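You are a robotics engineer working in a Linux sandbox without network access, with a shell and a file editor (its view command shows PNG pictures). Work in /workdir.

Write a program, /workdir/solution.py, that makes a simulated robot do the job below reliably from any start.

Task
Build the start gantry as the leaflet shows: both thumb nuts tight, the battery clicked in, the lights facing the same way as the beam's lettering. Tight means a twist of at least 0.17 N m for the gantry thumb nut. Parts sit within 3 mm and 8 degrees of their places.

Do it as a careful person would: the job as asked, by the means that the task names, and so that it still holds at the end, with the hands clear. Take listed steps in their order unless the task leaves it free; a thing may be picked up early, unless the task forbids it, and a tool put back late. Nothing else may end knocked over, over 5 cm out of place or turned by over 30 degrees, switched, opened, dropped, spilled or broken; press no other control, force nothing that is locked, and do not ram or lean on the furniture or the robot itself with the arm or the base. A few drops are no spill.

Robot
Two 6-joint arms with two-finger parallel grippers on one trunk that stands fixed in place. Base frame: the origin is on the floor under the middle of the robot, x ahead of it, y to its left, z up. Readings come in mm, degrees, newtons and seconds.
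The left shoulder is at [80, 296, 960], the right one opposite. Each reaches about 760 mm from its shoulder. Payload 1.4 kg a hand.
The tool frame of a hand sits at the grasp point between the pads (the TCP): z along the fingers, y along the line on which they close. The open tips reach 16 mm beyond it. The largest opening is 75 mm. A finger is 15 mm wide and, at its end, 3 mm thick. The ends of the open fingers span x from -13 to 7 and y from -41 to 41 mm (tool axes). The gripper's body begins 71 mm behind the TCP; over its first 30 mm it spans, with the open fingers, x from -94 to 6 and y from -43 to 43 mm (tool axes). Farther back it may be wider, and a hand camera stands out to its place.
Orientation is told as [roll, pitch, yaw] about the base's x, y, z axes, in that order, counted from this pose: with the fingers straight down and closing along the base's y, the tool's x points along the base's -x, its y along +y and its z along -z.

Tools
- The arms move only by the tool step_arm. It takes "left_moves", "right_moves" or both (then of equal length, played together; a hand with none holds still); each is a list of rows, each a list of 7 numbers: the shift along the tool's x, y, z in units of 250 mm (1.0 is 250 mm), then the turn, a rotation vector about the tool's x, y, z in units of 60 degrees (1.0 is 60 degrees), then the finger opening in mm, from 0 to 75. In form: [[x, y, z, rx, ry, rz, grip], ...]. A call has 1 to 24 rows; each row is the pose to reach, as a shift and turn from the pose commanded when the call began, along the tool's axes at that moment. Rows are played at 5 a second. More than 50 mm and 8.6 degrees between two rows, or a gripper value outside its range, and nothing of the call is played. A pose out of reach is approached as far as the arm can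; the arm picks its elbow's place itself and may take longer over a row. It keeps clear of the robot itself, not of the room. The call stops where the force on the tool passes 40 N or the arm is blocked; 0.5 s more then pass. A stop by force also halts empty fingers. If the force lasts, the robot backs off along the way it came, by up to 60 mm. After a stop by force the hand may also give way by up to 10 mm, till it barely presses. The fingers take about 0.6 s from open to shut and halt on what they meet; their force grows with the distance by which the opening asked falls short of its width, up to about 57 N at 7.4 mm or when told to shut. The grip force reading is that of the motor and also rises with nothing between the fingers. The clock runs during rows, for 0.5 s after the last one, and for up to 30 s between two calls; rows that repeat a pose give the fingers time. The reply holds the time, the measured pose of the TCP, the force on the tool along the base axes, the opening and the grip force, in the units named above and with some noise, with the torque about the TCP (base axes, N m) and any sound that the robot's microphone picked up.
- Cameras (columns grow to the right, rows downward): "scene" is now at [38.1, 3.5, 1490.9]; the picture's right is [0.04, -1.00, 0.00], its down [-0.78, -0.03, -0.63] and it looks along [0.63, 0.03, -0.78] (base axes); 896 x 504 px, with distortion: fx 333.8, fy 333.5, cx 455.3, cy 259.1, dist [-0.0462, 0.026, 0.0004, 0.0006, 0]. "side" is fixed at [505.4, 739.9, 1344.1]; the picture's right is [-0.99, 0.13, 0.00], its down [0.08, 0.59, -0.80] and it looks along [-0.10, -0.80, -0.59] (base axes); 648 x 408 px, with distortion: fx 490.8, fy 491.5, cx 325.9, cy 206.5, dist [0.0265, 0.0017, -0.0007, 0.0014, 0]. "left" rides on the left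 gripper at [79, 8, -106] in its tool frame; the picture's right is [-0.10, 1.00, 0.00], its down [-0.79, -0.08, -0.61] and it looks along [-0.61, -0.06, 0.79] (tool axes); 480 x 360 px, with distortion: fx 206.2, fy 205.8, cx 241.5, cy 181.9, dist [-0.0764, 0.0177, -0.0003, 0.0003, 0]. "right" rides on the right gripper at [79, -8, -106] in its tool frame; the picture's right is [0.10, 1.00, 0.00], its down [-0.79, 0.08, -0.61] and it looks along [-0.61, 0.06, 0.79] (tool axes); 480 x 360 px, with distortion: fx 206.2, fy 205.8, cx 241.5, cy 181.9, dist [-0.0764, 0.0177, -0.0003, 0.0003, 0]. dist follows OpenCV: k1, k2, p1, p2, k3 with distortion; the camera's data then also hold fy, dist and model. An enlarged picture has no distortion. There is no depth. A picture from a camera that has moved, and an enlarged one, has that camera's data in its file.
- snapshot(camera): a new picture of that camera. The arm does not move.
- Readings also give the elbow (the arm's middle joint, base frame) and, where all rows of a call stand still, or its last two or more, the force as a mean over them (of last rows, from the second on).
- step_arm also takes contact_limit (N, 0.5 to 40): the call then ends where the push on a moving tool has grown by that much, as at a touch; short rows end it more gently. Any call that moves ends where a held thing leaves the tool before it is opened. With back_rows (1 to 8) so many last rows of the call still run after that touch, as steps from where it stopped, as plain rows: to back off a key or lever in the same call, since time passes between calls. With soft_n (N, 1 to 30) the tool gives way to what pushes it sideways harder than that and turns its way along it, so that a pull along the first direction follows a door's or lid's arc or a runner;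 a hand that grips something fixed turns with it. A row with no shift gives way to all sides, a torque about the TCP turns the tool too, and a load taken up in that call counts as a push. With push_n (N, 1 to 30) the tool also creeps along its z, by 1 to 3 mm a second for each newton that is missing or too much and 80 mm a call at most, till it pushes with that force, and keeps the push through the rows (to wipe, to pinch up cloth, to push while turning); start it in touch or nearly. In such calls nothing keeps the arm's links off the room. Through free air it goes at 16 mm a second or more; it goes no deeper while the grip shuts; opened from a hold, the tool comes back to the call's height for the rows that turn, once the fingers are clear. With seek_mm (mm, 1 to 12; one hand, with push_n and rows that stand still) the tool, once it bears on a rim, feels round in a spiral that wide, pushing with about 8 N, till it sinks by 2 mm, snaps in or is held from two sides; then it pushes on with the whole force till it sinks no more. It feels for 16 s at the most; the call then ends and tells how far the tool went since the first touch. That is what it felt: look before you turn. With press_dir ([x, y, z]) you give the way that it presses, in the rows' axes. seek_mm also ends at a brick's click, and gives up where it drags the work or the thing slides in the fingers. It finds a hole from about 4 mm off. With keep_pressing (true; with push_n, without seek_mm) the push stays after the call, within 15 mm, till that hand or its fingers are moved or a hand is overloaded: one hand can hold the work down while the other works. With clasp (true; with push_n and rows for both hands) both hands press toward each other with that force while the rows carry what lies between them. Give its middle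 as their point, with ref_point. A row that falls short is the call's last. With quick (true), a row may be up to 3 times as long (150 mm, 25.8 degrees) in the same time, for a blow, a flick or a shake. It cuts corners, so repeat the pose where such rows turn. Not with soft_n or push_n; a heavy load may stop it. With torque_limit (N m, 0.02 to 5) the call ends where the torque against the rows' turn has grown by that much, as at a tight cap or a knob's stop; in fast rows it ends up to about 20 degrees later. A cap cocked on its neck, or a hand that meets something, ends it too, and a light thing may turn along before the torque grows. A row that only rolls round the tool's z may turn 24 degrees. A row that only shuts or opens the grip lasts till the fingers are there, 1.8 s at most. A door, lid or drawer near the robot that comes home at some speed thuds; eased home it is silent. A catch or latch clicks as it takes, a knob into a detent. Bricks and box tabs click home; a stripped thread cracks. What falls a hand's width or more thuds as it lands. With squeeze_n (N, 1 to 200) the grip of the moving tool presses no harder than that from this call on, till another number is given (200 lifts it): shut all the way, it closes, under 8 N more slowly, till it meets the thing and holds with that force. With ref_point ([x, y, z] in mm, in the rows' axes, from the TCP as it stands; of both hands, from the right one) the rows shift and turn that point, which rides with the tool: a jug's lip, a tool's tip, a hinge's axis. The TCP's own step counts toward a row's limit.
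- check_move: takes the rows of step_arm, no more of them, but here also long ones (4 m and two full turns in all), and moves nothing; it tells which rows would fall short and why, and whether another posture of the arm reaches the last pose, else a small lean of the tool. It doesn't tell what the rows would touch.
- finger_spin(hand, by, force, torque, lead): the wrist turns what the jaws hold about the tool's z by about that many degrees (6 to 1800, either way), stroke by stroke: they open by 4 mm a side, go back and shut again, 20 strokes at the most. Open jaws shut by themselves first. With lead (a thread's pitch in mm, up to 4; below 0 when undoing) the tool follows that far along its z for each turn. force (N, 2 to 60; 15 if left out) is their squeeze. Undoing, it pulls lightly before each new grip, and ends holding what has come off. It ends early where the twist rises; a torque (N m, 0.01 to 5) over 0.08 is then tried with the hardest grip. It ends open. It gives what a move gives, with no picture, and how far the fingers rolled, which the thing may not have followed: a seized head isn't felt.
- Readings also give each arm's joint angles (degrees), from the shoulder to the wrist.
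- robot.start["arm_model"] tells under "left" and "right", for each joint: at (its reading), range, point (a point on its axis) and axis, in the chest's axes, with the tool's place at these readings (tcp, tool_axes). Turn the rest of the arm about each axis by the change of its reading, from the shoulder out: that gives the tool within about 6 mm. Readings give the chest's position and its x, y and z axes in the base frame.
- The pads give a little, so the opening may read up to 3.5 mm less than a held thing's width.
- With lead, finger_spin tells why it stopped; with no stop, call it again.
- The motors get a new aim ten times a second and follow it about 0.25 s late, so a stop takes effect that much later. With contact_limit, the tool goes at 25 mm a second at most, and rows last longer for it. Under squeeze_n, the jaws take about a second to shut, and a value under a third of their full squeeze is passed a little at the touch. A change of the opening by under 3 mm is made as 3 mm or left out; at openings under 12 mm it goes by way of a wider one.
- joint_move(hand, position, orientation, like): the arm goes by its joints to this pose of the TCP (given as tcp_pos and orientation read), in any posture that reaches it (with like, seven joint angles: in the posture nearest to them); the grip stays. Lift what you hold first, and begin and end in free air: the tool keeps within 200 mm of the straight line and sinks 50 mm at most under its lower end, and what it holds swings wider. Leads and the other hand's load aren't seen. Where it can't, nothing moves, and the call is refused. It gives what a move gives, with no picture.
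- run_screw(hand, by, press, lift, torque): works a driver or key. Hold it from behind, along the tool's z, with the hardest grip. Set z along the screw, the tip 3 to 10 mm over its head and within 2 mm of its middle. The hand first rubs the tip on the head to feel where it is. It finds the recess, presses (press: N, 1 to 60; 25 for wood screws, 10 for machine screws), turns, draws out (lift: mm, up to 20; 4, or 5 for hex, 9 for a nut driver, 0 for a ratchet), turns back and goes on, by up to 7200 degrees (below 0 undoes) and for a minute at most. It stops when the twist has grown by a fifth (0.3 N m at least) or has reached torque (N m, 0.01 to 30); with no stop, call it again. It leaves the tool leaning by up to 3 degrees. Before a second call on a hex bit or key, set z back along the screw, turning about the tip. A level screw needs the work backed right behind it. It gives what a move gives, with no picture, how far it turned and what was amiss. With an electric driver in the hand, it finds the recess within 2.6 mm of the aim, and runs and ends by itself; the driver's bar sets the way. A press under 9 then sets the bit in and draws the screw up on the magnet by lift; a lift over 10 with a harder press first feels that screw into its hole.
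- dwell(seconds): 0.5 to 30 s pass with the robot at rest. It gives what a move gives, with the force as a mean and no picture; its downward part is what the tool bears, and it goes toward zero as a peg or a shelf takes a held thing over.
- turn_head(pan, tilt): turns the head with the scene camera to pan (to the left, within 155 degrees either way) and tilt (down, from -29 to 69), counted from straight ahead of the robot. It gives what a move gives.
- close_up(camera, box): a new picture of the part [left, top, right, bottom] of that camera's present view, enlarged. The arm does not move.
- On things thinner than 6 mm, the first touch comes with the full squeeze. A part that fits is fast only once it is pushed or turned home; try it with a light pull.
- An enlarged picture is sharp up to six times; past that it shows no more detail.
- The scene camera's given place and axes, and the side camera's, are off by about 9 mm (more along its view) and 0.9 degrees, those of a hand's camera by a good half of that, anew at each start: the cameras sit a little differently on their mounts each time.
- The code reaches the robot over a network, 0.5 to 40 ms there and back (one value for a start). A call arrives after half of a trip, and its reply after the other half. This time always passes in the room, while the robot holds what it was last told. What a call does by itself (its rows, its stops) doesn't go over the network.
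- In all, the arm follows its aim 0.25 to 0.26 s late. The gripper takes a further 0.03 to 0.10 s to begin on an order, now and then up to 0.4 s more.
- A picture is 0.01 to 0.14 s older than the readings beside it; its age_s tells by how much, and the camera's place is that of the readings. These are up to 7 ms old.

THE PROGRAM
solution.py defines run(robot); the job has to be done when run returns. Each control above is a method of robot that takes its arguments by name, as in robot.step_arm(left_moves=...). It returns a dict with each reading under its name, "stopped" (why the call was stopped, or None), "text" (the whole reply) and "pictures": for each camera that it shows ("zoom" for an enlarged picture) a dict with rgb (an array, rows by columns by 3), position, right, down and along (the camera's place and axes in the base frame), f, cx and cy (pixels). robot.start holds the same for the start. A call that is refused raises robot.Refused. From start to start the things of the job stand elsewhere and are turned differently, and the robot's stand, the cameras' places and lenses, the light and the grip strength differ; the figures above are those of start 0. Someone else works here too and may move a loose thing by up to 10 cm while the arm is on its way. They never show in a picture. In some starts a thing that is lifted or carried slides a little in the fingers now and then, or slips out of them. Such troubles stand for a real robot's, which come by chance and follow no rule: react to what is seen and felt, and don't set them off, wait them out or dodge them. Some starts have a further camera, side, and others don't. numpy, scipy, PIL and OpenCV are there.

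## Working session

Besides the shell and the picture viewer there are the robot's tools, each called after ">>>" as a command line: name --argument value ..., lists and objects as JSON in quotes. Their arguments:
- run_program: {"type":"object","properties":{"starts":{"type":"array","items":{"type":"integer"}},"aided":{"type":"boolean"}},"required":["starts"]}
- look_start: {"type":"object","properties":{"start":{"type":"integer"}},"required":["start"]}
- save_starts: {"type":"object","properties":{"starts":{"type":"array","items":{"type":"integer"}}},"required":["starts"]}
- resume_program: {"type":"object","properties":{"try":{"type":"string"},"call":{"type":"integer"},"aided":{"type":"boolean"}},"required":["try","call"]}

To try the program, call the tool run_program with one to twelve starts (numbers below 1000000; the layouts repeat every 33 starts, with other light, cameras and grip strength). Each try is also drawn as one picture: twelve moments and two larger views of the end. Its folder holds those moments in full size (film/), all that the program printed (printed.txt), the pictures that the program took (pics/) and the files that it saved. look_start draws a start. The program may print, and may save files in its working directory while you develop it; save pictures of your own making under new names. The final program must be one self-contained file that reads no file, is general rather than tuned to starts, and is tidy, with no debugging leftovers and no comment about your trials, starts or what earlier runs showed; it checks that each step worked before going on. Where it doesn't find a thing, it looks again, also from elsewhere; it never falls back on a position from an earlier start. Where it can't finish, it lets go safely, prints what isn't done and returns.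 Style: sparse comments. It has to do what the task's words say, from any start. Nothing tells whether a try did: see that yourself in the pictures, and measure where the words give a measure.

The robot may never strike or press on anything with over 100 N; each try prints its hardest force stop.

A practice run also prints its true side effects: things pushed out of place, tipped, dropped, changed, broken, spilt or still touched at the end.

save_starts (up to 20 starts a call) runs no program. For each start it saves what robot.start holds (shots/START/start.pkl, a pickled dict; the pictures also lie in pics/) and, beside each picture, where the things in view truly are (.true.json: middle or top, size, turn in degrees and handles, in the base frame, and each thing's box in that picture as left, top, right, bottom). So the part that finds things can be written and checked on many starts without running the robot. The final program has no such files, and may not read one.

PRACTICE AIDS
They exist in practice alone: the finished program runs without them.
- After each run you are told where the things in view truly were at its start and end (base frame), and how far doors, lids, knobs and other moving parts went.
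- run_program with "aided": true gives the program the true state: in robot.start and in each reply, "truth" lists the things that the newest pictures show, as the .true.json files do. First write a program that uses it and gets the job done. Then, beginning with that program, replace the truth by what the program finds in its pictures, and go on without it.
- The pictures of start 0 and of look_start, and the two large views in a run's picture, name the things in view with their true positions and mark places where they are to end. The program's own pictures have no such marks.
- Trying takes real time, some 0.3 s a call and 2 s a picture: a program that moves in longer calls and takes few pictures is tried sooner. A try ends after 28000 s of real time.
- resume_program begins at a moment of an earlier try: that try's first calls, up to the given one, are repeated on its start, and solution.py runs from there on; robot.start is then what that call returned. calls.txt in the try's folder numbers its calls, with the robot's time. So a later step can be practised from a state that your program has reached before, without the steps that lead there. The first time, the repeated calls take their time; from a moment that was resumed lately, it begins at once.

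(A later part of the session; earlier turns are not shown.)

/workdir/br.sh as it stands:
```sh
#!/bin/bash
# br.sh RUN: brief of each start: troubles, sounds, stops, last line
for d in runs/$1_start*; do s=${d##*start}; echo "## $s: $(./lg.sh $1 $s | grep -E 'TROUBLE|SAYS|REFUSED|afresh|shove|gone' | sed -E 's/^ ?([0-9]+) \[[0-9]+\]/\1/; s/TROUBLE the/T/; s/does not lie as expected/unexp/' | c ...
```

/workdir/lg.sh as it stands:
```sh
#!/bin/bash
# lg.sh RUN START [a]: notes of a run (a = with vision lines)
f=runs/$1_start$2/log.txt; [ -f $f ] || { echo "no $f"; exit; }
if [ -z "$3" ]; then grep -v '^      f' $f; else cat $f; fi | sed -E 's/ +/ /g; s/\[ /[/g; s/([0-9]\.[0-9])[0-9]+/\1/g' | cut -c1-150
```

```bash
cd /workdir; ./br.sh 026 60 16; ./lg.sh 026 36 a | awk '/== battery/{p=1} p' | head -44 | cut -c1-120
```

```text
## 33: 165 == shove battery left 5.2 tilt 45 by [-38.9 22.5 0. ] 4|198 == shove battery left 4.6 tilt 45 by [-22.5 38.9 0. ] 4|226 == shove battery left 4.6 tilt 45 by [-22.5 38.9 0. ] 4|684 SAYS stopped in row 12 (left hand): the torque grew by t|1002 SAYS stopped in row 15 (right hand): the torque grew by|1125 T battery unexp|1163 SAYS ['heard: snap']|
## 36: 433 SAYS stopped in row 3 (right hand): the torque grew by t|664 SAYS stopped in row 24 (right hand): the torque grew by |762 SAYS stopped in row 3 (left hand): the torque grew by th|993 SAYS stopped in row 13 (left hand): the torque grew by t|1027 T battery is no longer there|1067 T battery unexp|1074 T battery unexp|1081 T battery unexp|1088 T battery unexp|1094 T battery unexp|1101 T battery unexp|1108 T battery unexp|1115 T battery unexp|1123 T battery unexp|1130 T battery unexp|1137 T battery unexp|
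## 39: 676 SAYS stopped in row 13 (left hand): the torque grew by t|771 SAYS stopped in row 3 (right hand): the torque grew by t|1002 SAYS stopped in row 13 (right hand): the torque grew by|1077 T battery unexp|1085 T battery unexp|1096 T battery unexp|1106 T battery unexp|1115 T battery unexp|1125 T battery unexp|1150 T battery unexp|1175 T battery unexp|1201 T battery unexp|1226 T battery unexp|1251 T battery unexp|1276 T battery unexp|1300 T battery unexp|
## 45: 201 ['battery'] seem gone in left camera|256 T tower 2 unexp|432 SAYS stopped in row 3 (left hand): the torque grew by th|659 SAYS stopped in row 20 (left hand): the torque grew by t|700 T nut 2 is no longer there|702 ['green light'] seem gone in scene camera|702 ['green light'] seem gone in scene camera|716 T nut 2 unexp|1017 SAYS stopped in row 13 (right hand): the torque grew by|1063 T battery is no longer there|1074 T battery is no longer there|1084 T battery is no longer there|1173 SAYS stopped in row 18 (left hand): the force on the to|1174 TROUBLE stopped in row 18 (left hand): the force on the|1197 SAYS ['heard: snap']|
 1017 [775] == battery: left cost 9.2 tilt 0 stop [420. 257. 748.5]
 f304 778 t1022 left battery b0.7 c0.6 L241 [3.4 1.4 -14.2 0.4 -1.9 -0.3] id
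 f305 778 t1022 left battery b0.7 c0.7 L242 [3.2 1.3 -13.8 0.3 -3.6 -0.5]
 f306 781 t1025 left battery b0.6 c0.4 L244 [0.8 0.6 -12.5 0.4 -3.9 -0.1]
 f307 783 t1027 left battery b0.6 c0.3 L242 [1.8 0.3 -13.2 0.3 -3.6 -0. ]
 1027 [783] TROUBLE the battery is no longer there
 1031 [788] == battery: left cost 9.5 tilt 30 stop [420. 257. 748.5]
 f308 791 t1036 left battery b0.8 c0.5 L213 [-5.1 -3.3 -0.6 -0.5 0.5 0.2] id
 f309 791 t1036 left battery b0.8 c0.5 L213 [-5.1 -3.3 -0.5 -0.4 0.5 0.2]
 f310 794 t1039 left battery b0.8 c0.7 L194 [0.7 -0.4 1.4 0. -0.1 -0.2]
 f311 796 t1041 left battery b0.8 c0.6 L186 [-0.3 -0. 0.3 -0.2 0.1 -0.2]
 1044 [799] width 45.2 of 46.0 force 55.9
 f312 801 t1046 left battery b0.7 c0.8 L177 [0.1 0.5 -0.4 0.1 -0.3 0. ]
 f313 804 t1051 left battery b0.7 c0.7 L177 [-0. 0. 0. -0. -0.4 -0.1]
 f314 805 t1051 left base b0.7 c0.8 L606 [-0.6 1.8 -0.1 -0. 0. -0. ]
 1057 [810] put down at height 0.5 off [-3.6 0.5 0.7 -0.0 1.3 0.4]
 f315 814 t1061 left battery b0.8 c0.7 L204 [-0.2 0.1 -0.1 -0.1 -0. -0.1] id
 f316 814 t1061 left battery b0.8 c0.7 L204 [-0.2 0.1 -0.1 -0.1 -0. -0.1]
 1061 [815] == battery: left cost 5.6 tilt 38 stop [400. -260. 740.]
 f317 818 t1067 left battery b0.4 c-0.8 L86 [-4.2 29.5 33.5 -68.6 -67.8 71.8] id
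 f318 818 t1067 left battery b0.5 c-0.5 L246 [-0.6 -0.7 0.8 0.1 0.1 0.2]
 f319 820 t1067 left battery b0.8 c-0.5 L23 [0. 0. 0. 0. 0. 0.] id
 f320 821 t1067 left battery b0.0 c0.0 L0 [0. 0. 0. 0. 0. 0.] id
 f321 822 t1067 left battery b0.4 c-0.8 L89 [0. 0. 0. 0. 0. 0.] id
 f322 823 t1067 left battery b0.0 c0.0 L0 [0. 0. 0. 0. 0. 0.] id
 1067 [823] TROUBLE the battery does not lie as expected
 f323 827 t1071 scene battery b0.8 c0.3 L239 [0. 0. 0. 0. 0. 0.] id
 1071 [828] == battery: left cost 5.8 tilt 38 stop [400. -260. 740.]
 f324 831 t1074 left battery b0.4 c-0.9 L89 [0.8 27.2 -13.1 67.5 71. 68. ] id
 f325 831 t1074 left battery b0.5 c-0.5 L246 [-1.9 -1.3 0.7 0.5 0.5 0.2]
 f326 833 t1074 left battery b0.4 c-0.8 L29 [0. 0. 0. 0. 0. 0.] id
 f327 834 t1074 left battery b0.8 c-0.3 L47 [0. 0. 0. 0. 0. 0.] id
 f328 835 t1074 left battery b0.0 c0.0 L0 [0. 0. 0. 0. 0. 0.] id
 f329 836 t1074 left battery b0.4 c-0.8 L90 [0. 0. 0. 0. 0. 0.] id
 1074 [836] TROUBLE the battery does not lie as expected
 f330 840 t1078 scene battery b0.8 c0.3 L239 [0. 0. 0. 0. 0. 0.] id
 1078 [841] == battery: left cost 6.0 tilt 38 stop [400. -260. 740.]
 f331 844 t1081 left battery b0.5 c-0.8 L103 [-7.1 30.5 1.4 70.4 -65.7 -71.7] id
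 f332 844 t1081 left battery b0.5 c-0.5 L245 [-2. -1.2 0.9 0.5 0.6 0.3]
 f333 846 t1081 left battery b0.8 c-0.2 L25 [0. 0. 0. 0. 0. 0.] id
 f334 847 t1081 left battery b0.0 c0.0 L0 [0. 0. 0. 0. 0. 0.] id
 f335 848 t1081 left battery b0.4 c-0.8 L91 [0. 0. 0. 0. 0. 0.] id
 f336 849 t1081 left battery b0.0 c0.0 L0 [0. 0. 0. 0. 0. 0.] id
 1081 [849] TROUBLE the battery does not lie as expected
```

```bash
cd /workdir && ./lg.sh 026 39 | awk '/== battery/{p=1} p' | head -30 | cut -c1-120
```

```text
 1029 [801] == battery: left cost 9.0 tilt 0 stop [311.5 380.0 748.5 ]
 1053 [816] width 45.2 of 46.0 force 60.6
 1066 [827] put down at height 1.2 off [-3.8 -2.4 1.5 -0.6 1.1 0.0]
 1070 [832] == battery: left cost 5.4 tilt 38 stop [460. 360. 740.]
 1077 [840] TROUBLE the battery does not lie as expected
 1081 [845] == battery: left cost 5.6 tilt 38 stop [460. 360. 740.]
 1085 [853] TROUBLE the battery does not lie as expected
 1089 [857] == battery: left cost 5.5 tilt 38 stop [460. 360. 740.]
 1096 [862] TROUBLE the battery does not lie as expected
 1099 [866] == battery: left cost 5.9 tilt 38 stop [460. 360. 740.]
 1106 [874] TROUBLE the battery does not lie as expected
 1110 [879] == battery: left cost 6.0 tilt 38 stop [460. 360. 740.]
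 1115 [887] TROUBLE the battery does not lie as expected
 1119 [895] == battery: left cost 5.6 tilt 38 stop [460. 360. 740.]
 1125 [903] TROUBLE the battery does not lie as expected
 1144 [927] == battery: left cost 6.2 tilt 38 stop [460. 360. 740.]
 1150 [935] TROUBLE the battery does not lie as expected
 1168 [959] == battery: left cost 6.4 tilt 39 stop [460. 360. 740.]
 1175 [967] TROUBLE the battery does not lie as expected
 1192 [992] == battery: left cost 6.6 tilt 38 stop [460. 360. 740.]
 1201 [1000] TROUBLE the battery does not lie as expected
 1218 [1025] == battery: left cost 6.8 tilt 38 stop [460. 360. 740.]
 1226 [1033] TROUBLE the battery does not lie as expected
 1243 [1058] == battery: left cost 7.0 tilt 38 stop [460. 360. 740.]
 1251 [1066] TROUBLE the battery does not lie as expected
 1268 [1091] == battery: left cost 7.2 tilt 38 stop [460. 360. 740.]
 1276 [1099] TROUBLE the battery does not lie as expected
 1293 [1123] == battery: left cost 7.4 tilt 39 stop [460. 360. 740.]
 1300 [1131] TROUBLE the battery does not lie as expected
 1317 [1156] == battery: left cost 7.6 tilt 38 stop [500. -120. 740.]
```

```bash
cd /workdir && cat mt.py | head -20; ./lg.sh 026 39 a | grep -A3 '1070 \[832' | cut -c1-100; ./lg.sh 026 45 a | grep -B2 -E '1063 |1074 |1084 | 700 ' | cut -c1-100; ./lg.sh 026 33 a | grep -B6 '1125 .*TROU' | cut -c1-100; python3 mt.py 026:36 304 306 318 325
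```

```text
"""mt.py RUN k1 k2 ... : montage of trace pictures, each scaled to 480 wide"""
import sys,glob,cv2,numpy as np
d='runs/%s_start%s'%tuple(sys.argv[1].split(':'))
ims=[]
for k in sys.argv[2:]:
    f=glob.glob(f'{d}/f{int(k):03d}_*')[0] if k.isdigit() else f'{d}/{k}'
    im=cv2.imread(f);s=480/im.shape[1];im=cv2.resize(im,None,fx=s,fy=s,interpolation=cv2.INTER_AREA)
    o=np.zeros((360,480,3),np.uint8);o[:im.shape[0]]=im[:360];cv2.putText(o,k[-20:],(2,354),0,.5,(0,255,255),1);ims.append(o)
c=min(len(ims),3 if len(ims)!=4 else 2)
while len(ims)%c: ims.append(np.zeros_like(ims[0]))
cv2.imwrite('v/m.png',np.vstack([np.hstack(ims[i:i+c]) for i in range(0,len(ims),c)]))
 1070 [832] == battery: left cost 5.4 tilt 38 stop [460. 360. 740.]
 f335 835 t1077 left battery b0.4 c-0.5 L243 [-0.8 -1.6 0.6 0. 0.5 -0.1] id
 f336 835 t1077 left battery b0.6 c-0.4 L246 [-0.8 -1.5 0.6 0.3 0.4 0. ]
 f337 837 t1077 left battery b0.3 c-0.7 L86 [0. 0. 0. 0. 0. 0.] id
 f257 607 t698 right nut 2 b0.8 c0.8 L147 [-4.3 2.6 1.8 0.9 0.5 2. ]
 f258 610 t700 right nut 2 b0.0 c-0.9 L142 [0.5 -1. -0.1 -0. -0. 0.5]
 700 [610] TROUBLE the nut 2 is no longer there
--
 f316 829 t1058 left battery b0.8 c0.6 L210 [1.6 1.9 -2.3 -0.1 0.4 0.2]
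 f317 832 t1060 left battery b0.6 c0.4 L197 [-0.8 -1.6 -0.8 -0.1 0.2 -0.3]
 f318 835 t1063 left battery b0.5 c0.5 L179 [0.6 -0.3 -0.4 -0.1 -0.1 0. ]
 1063 [835] TROUBLE the battery is no longer there
--
 f320 842 t1068 left battery b0.8 c0.6 L211 [-0.6 -1.7 -0.7 0.1 0. -0.1]
 f321 845 t1071 left battery b0.6 c0.4 L197 [0.4 -0.3 -0.3 -0.1 0.1 -0.2]
 f322 849 t1074 left battery b0.4 c0.6 L174 [1.9 -0.1 -1.6 0.4 0.3 0.1]
 1074 [849] TROUBLE the battery is no longer there
--
 f324 856 t1080 left battery b0.8 c0.6 L211 [0.1 -0.4 -0.7 0.1 0. 0.1]
 f325 859 t1083 left battery b0.6 c0.4 L194 [0.4 -0. -0.1 -0. 0. -0.2]
 f326 861 t1084 left battery b0.4 c0.5 L178 [0.8 -0. -0. -0.1 -0.1 0.1]
 1084 [861] TROUBLE the battery is no longer there
 f321 844 t1109 right base b0.8 c0.8 L118 [-2.4 1.1 0.2 0. -0.1 0.2]
 1115 [849] put down at height 0.6 off [-3.3 6.1 1.3 2.6 0.9 -0.9]
 f322 853 t1119 right battery b0.6 c-0.3 L94 [-0. -3.9 0.7 -2. -0.2 -0.4] id
 f323 853 t1119 right battery b0.7 c-0.3 L83 [-0.2 -2.3 0. -0.1 0. -0.4]
 1119 [854] == battery: right cost 1.4 tilt 15 stop None
 f324 857 t1125 right battery b0.8 c0.5 L223 [1. 0.2 -0.1 0.1 0.2 -179.7] id
 1125 [857] TROUBLE the battery does not lie as expected
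```

View /workdir/v/m.png

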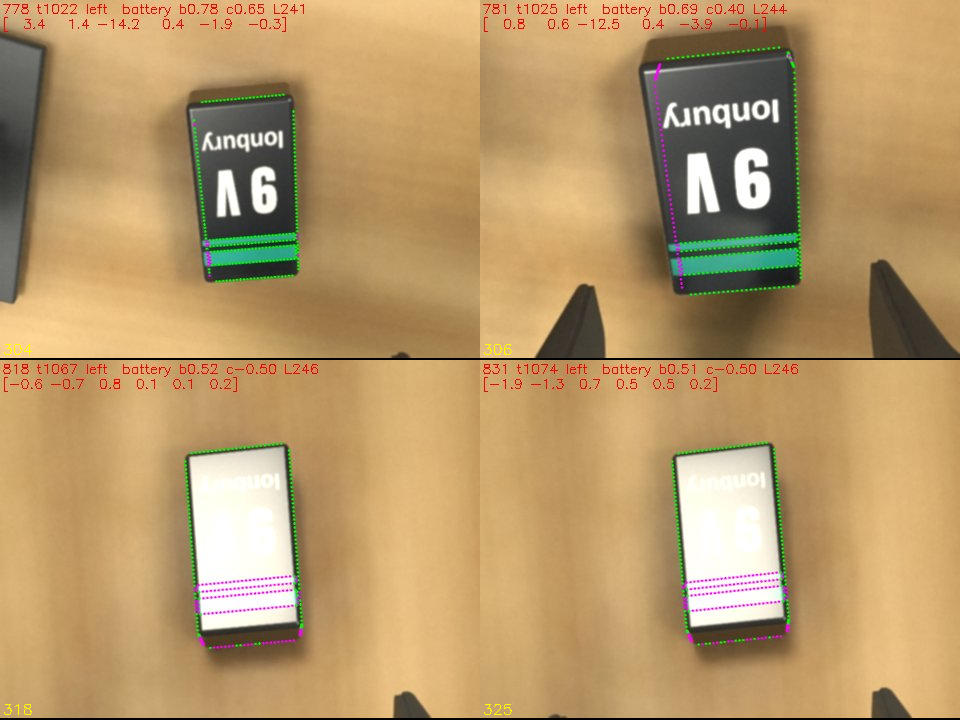

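```bash
cd /workdir && python3 mt.py 026:45 317 318 322 && cp v/m.png v/m1.png && python3 mt.py 026:33 320 323 324 && python3 -c "
import cv2,numpy as np;cv2.imwrite('v/m.png',np.vstack([cv2.imread('v/m1.png'),cv2.imread('v/m.png')]))"; ./lg.sh 026 45 | awk '/ 1084 /{p=1} p' | head -42 | cut -c1-125
```

```text
 1084 [861] TROUBLE the battery is no longer there
 1086 [865] == battery: left cost 9.6 tilt 45 stop [540. 177. 748.5]
 1104 [878] width 45.1 of 46.0 force 57.7
 1116 [889] put down at height 0.9 off [-0.8 -0.0 1.0 -0.5 0.9 0.3]
 1120 [894] == battery: left cost 6.4 tilt 45 stop [480. 240. 740.]
 1134 [905] width 16.1 of 17.0 force 58.1
 1149 [917] put down at height 0.0 off [-1.6 1.1 0.1 0.0 0.6 0.0]
 1153 [922] == battery: left cost 2.2 tilt 30 stop None
 1167 [934] width 25.5 of 26.0 force 58.3
 1173 [937] SAYS stopped in row 18 (left hand): the force on the tool passed its limit at 40 N (the reading []
 1174 [938] TROUBLE stopped in row 18 (left hand): the force on the tool passed its limit at 40 N (the readings are from afte
 1178 [945] witness merit 0.9 of 8 from [-122.2 -202.7 23.4]
 1186 [959] aligned 1 [-0.2 0.0 8.8 0.4 -0.1 0.6 ] way [0.0 -0.1] sd [0.1 0.1 0.1 0.1 0.2 0.2]
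 1188 [960] sunk [-0.0 0.2 6.3 0.5 -0.4 0.6 ]
 1193 [961] wiggled [0.4 0.3 5.6 0.6 -0.5 0.5]
 1193 [965] seen [0. -0. 5.8 0.6 -0.5 0.6]
 1194 [966] pressed 9 [-0.2 1.3 5.1 0.7 -0.6 0.4] [-0.5, -0.1, 8.5]
 1196 [967] pressed 12 [-0. 2.3 3.3 0.9 -0.8 0.4 ] [-0.1, 1.5, 9.6]
 1197 [968] SAYS ['heard: snap']
 1197 [968] pressed 15 [1.1 3.2 -1.0 1.0 -1.0 0.4 ] [1.4, -1.9, 15.7]
 1203 [974] == red light: right cost 1.5 tilt 30 stop None
 1220 [987] width 22.0 of 23 force 58.4
 1228 [993] witness merit 0.9 of 22 from [-200.4 105.0 69.2]
 1257 [1037] aligned 3 [0.2 -0.2 15.0 -0.1 -1.8 -0.2] way [0.1 0.0] sd [0.3 0.3 0.2 0.2 0.1 0.1]
 1258 [1038] sunk [0.0 -0.0 6.0 0.6 -1.3 -0.2]
 1258 [1042] seen [0.1 0.0 6.3 0.5 -1.4 -0.3]
 1258 [1042] felt [0.0 0.0 6.4 0.5 -1.4 -0.3]
 1260 [1047] pressed [-0.2 -0.0 0.6 0.8 -0.8 -0.3]
 1265 [1055] seated ['right camera', 'left camera'] [0.0 0.0 0.2 -0.0 -0.3 1.2]
 1265 [1056] == green light: right cost 2.4 tilt 15 stop None
 1285 [1070] width 22.0 of 23 force 58.1
 1296 [1077] witness merit 0.9 of 2 from [-223.7 29.1 69.2]
 1303 [1090] aligned 1 [0.3 -0.2 15.0 -0.1 0.2 0.8] way [0.1 0.1] sd [0.1 0.1 0.1 0.2 0.1 0.1]
 1305 [1091] sunk [0.1 -0.2 8.7 0.2 0.7 0.9]
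 1310 [1092] wiggled [0.0 -0.1 0.3 0.7 1.1 0.8]
 1310 [1096] seen [0.0 -0.3 0.7 0.7 1.1 0.7]
 1310 [1096] felt [0.0 -0.3 0.7 0.7 1.1 0.7]
 1311 [1101] pressed [0.0 -0.4 0.6 0.6 1.0 0.7]
 1317 [1109] seated ['right camera', 'left camera'] [-0.0 -0.0 0.1 -0.1 -0.0 1.7]
 1317 [1110] == yellow light: right cost 10.6 tilt 44 stop [540. -40. 753.]
 1341 [1128] width 23.1 of 24 force 57.6
 1357 [1140] put down at height -1.5 off [-3.5 -1.6 -1.0 -0.5 0.6 0.2]
```

View /workdir/v/m.png

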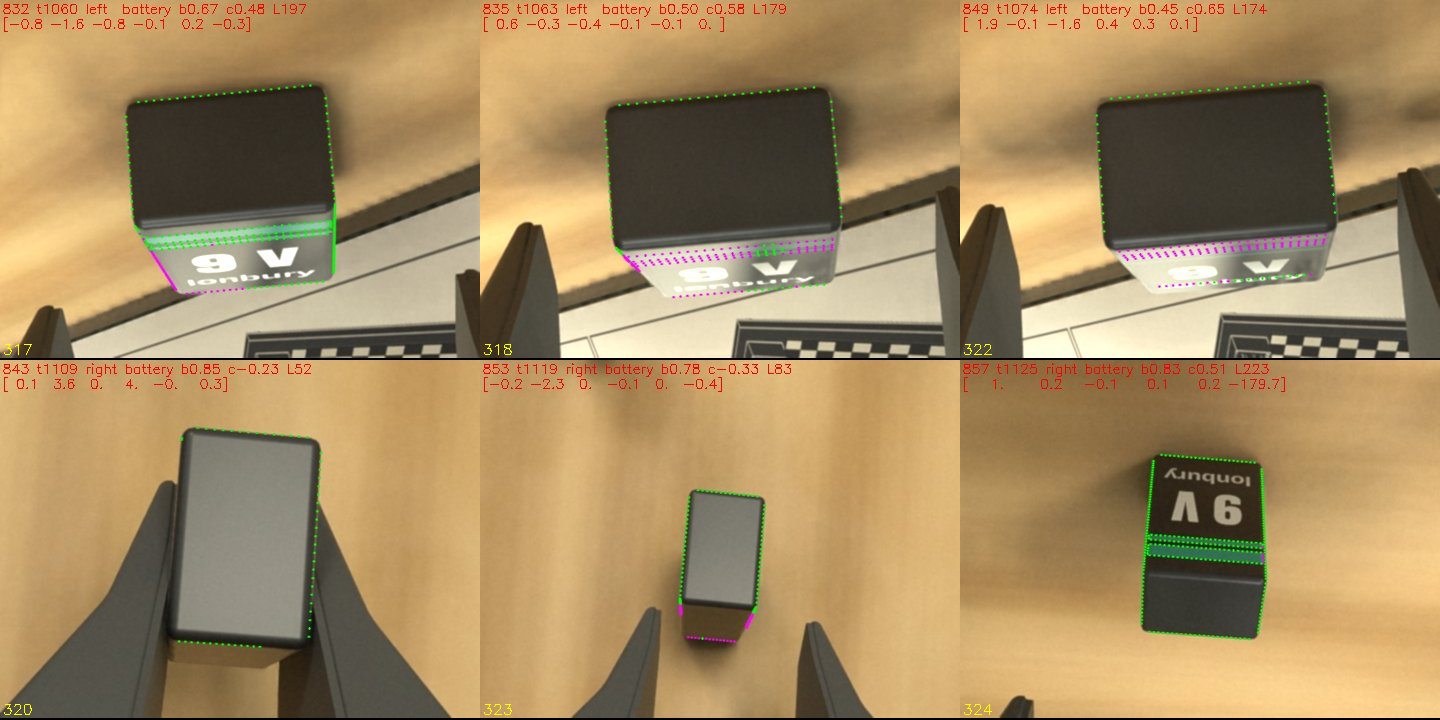

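```bash
cd /workdir && ls && wc -l src/*
```

```text
all25.sh
br.sh
build.py
cap.py
ck.py
dev.py
dump.py
ed.py
exp
k0.py
ld.py
lg.sh
mock.py
mont.py
mt.py
pics
replay.py
runs
setd.py
shots
solution.py
src
st.py
start0
t1.py
t10.py
t11.py
t12.py
t13.py
t14.py
t15.py
t16.py
t17.py
t18.py
t19.py
t2.py
t20.py
t21.py
t22.py
t23.py
t24.py
t25.py
t26.py
t27.py
t28.py
t29.py
t3.py
t30.py
t31.py
t32.py
t33.py
t34.py
t35.py
t36.py
t37.py
t38.py
t39.py
t4.py
t40.py
t41.py
t42.py
t43.py
t44.py
t5.py
t6.py
t7.py
t8.py
t9.py
v
   206 src/a_geom.py
   271 src/b_shapes.py
   276 src/c_vision.py
   144 src/d_belief.py
   230 src/e_arm.py
   354 src/f_eyes.py
   313 src/g_plan.py
   397 src/h_job.py
   639 src/i_build.py
  2830 total
```

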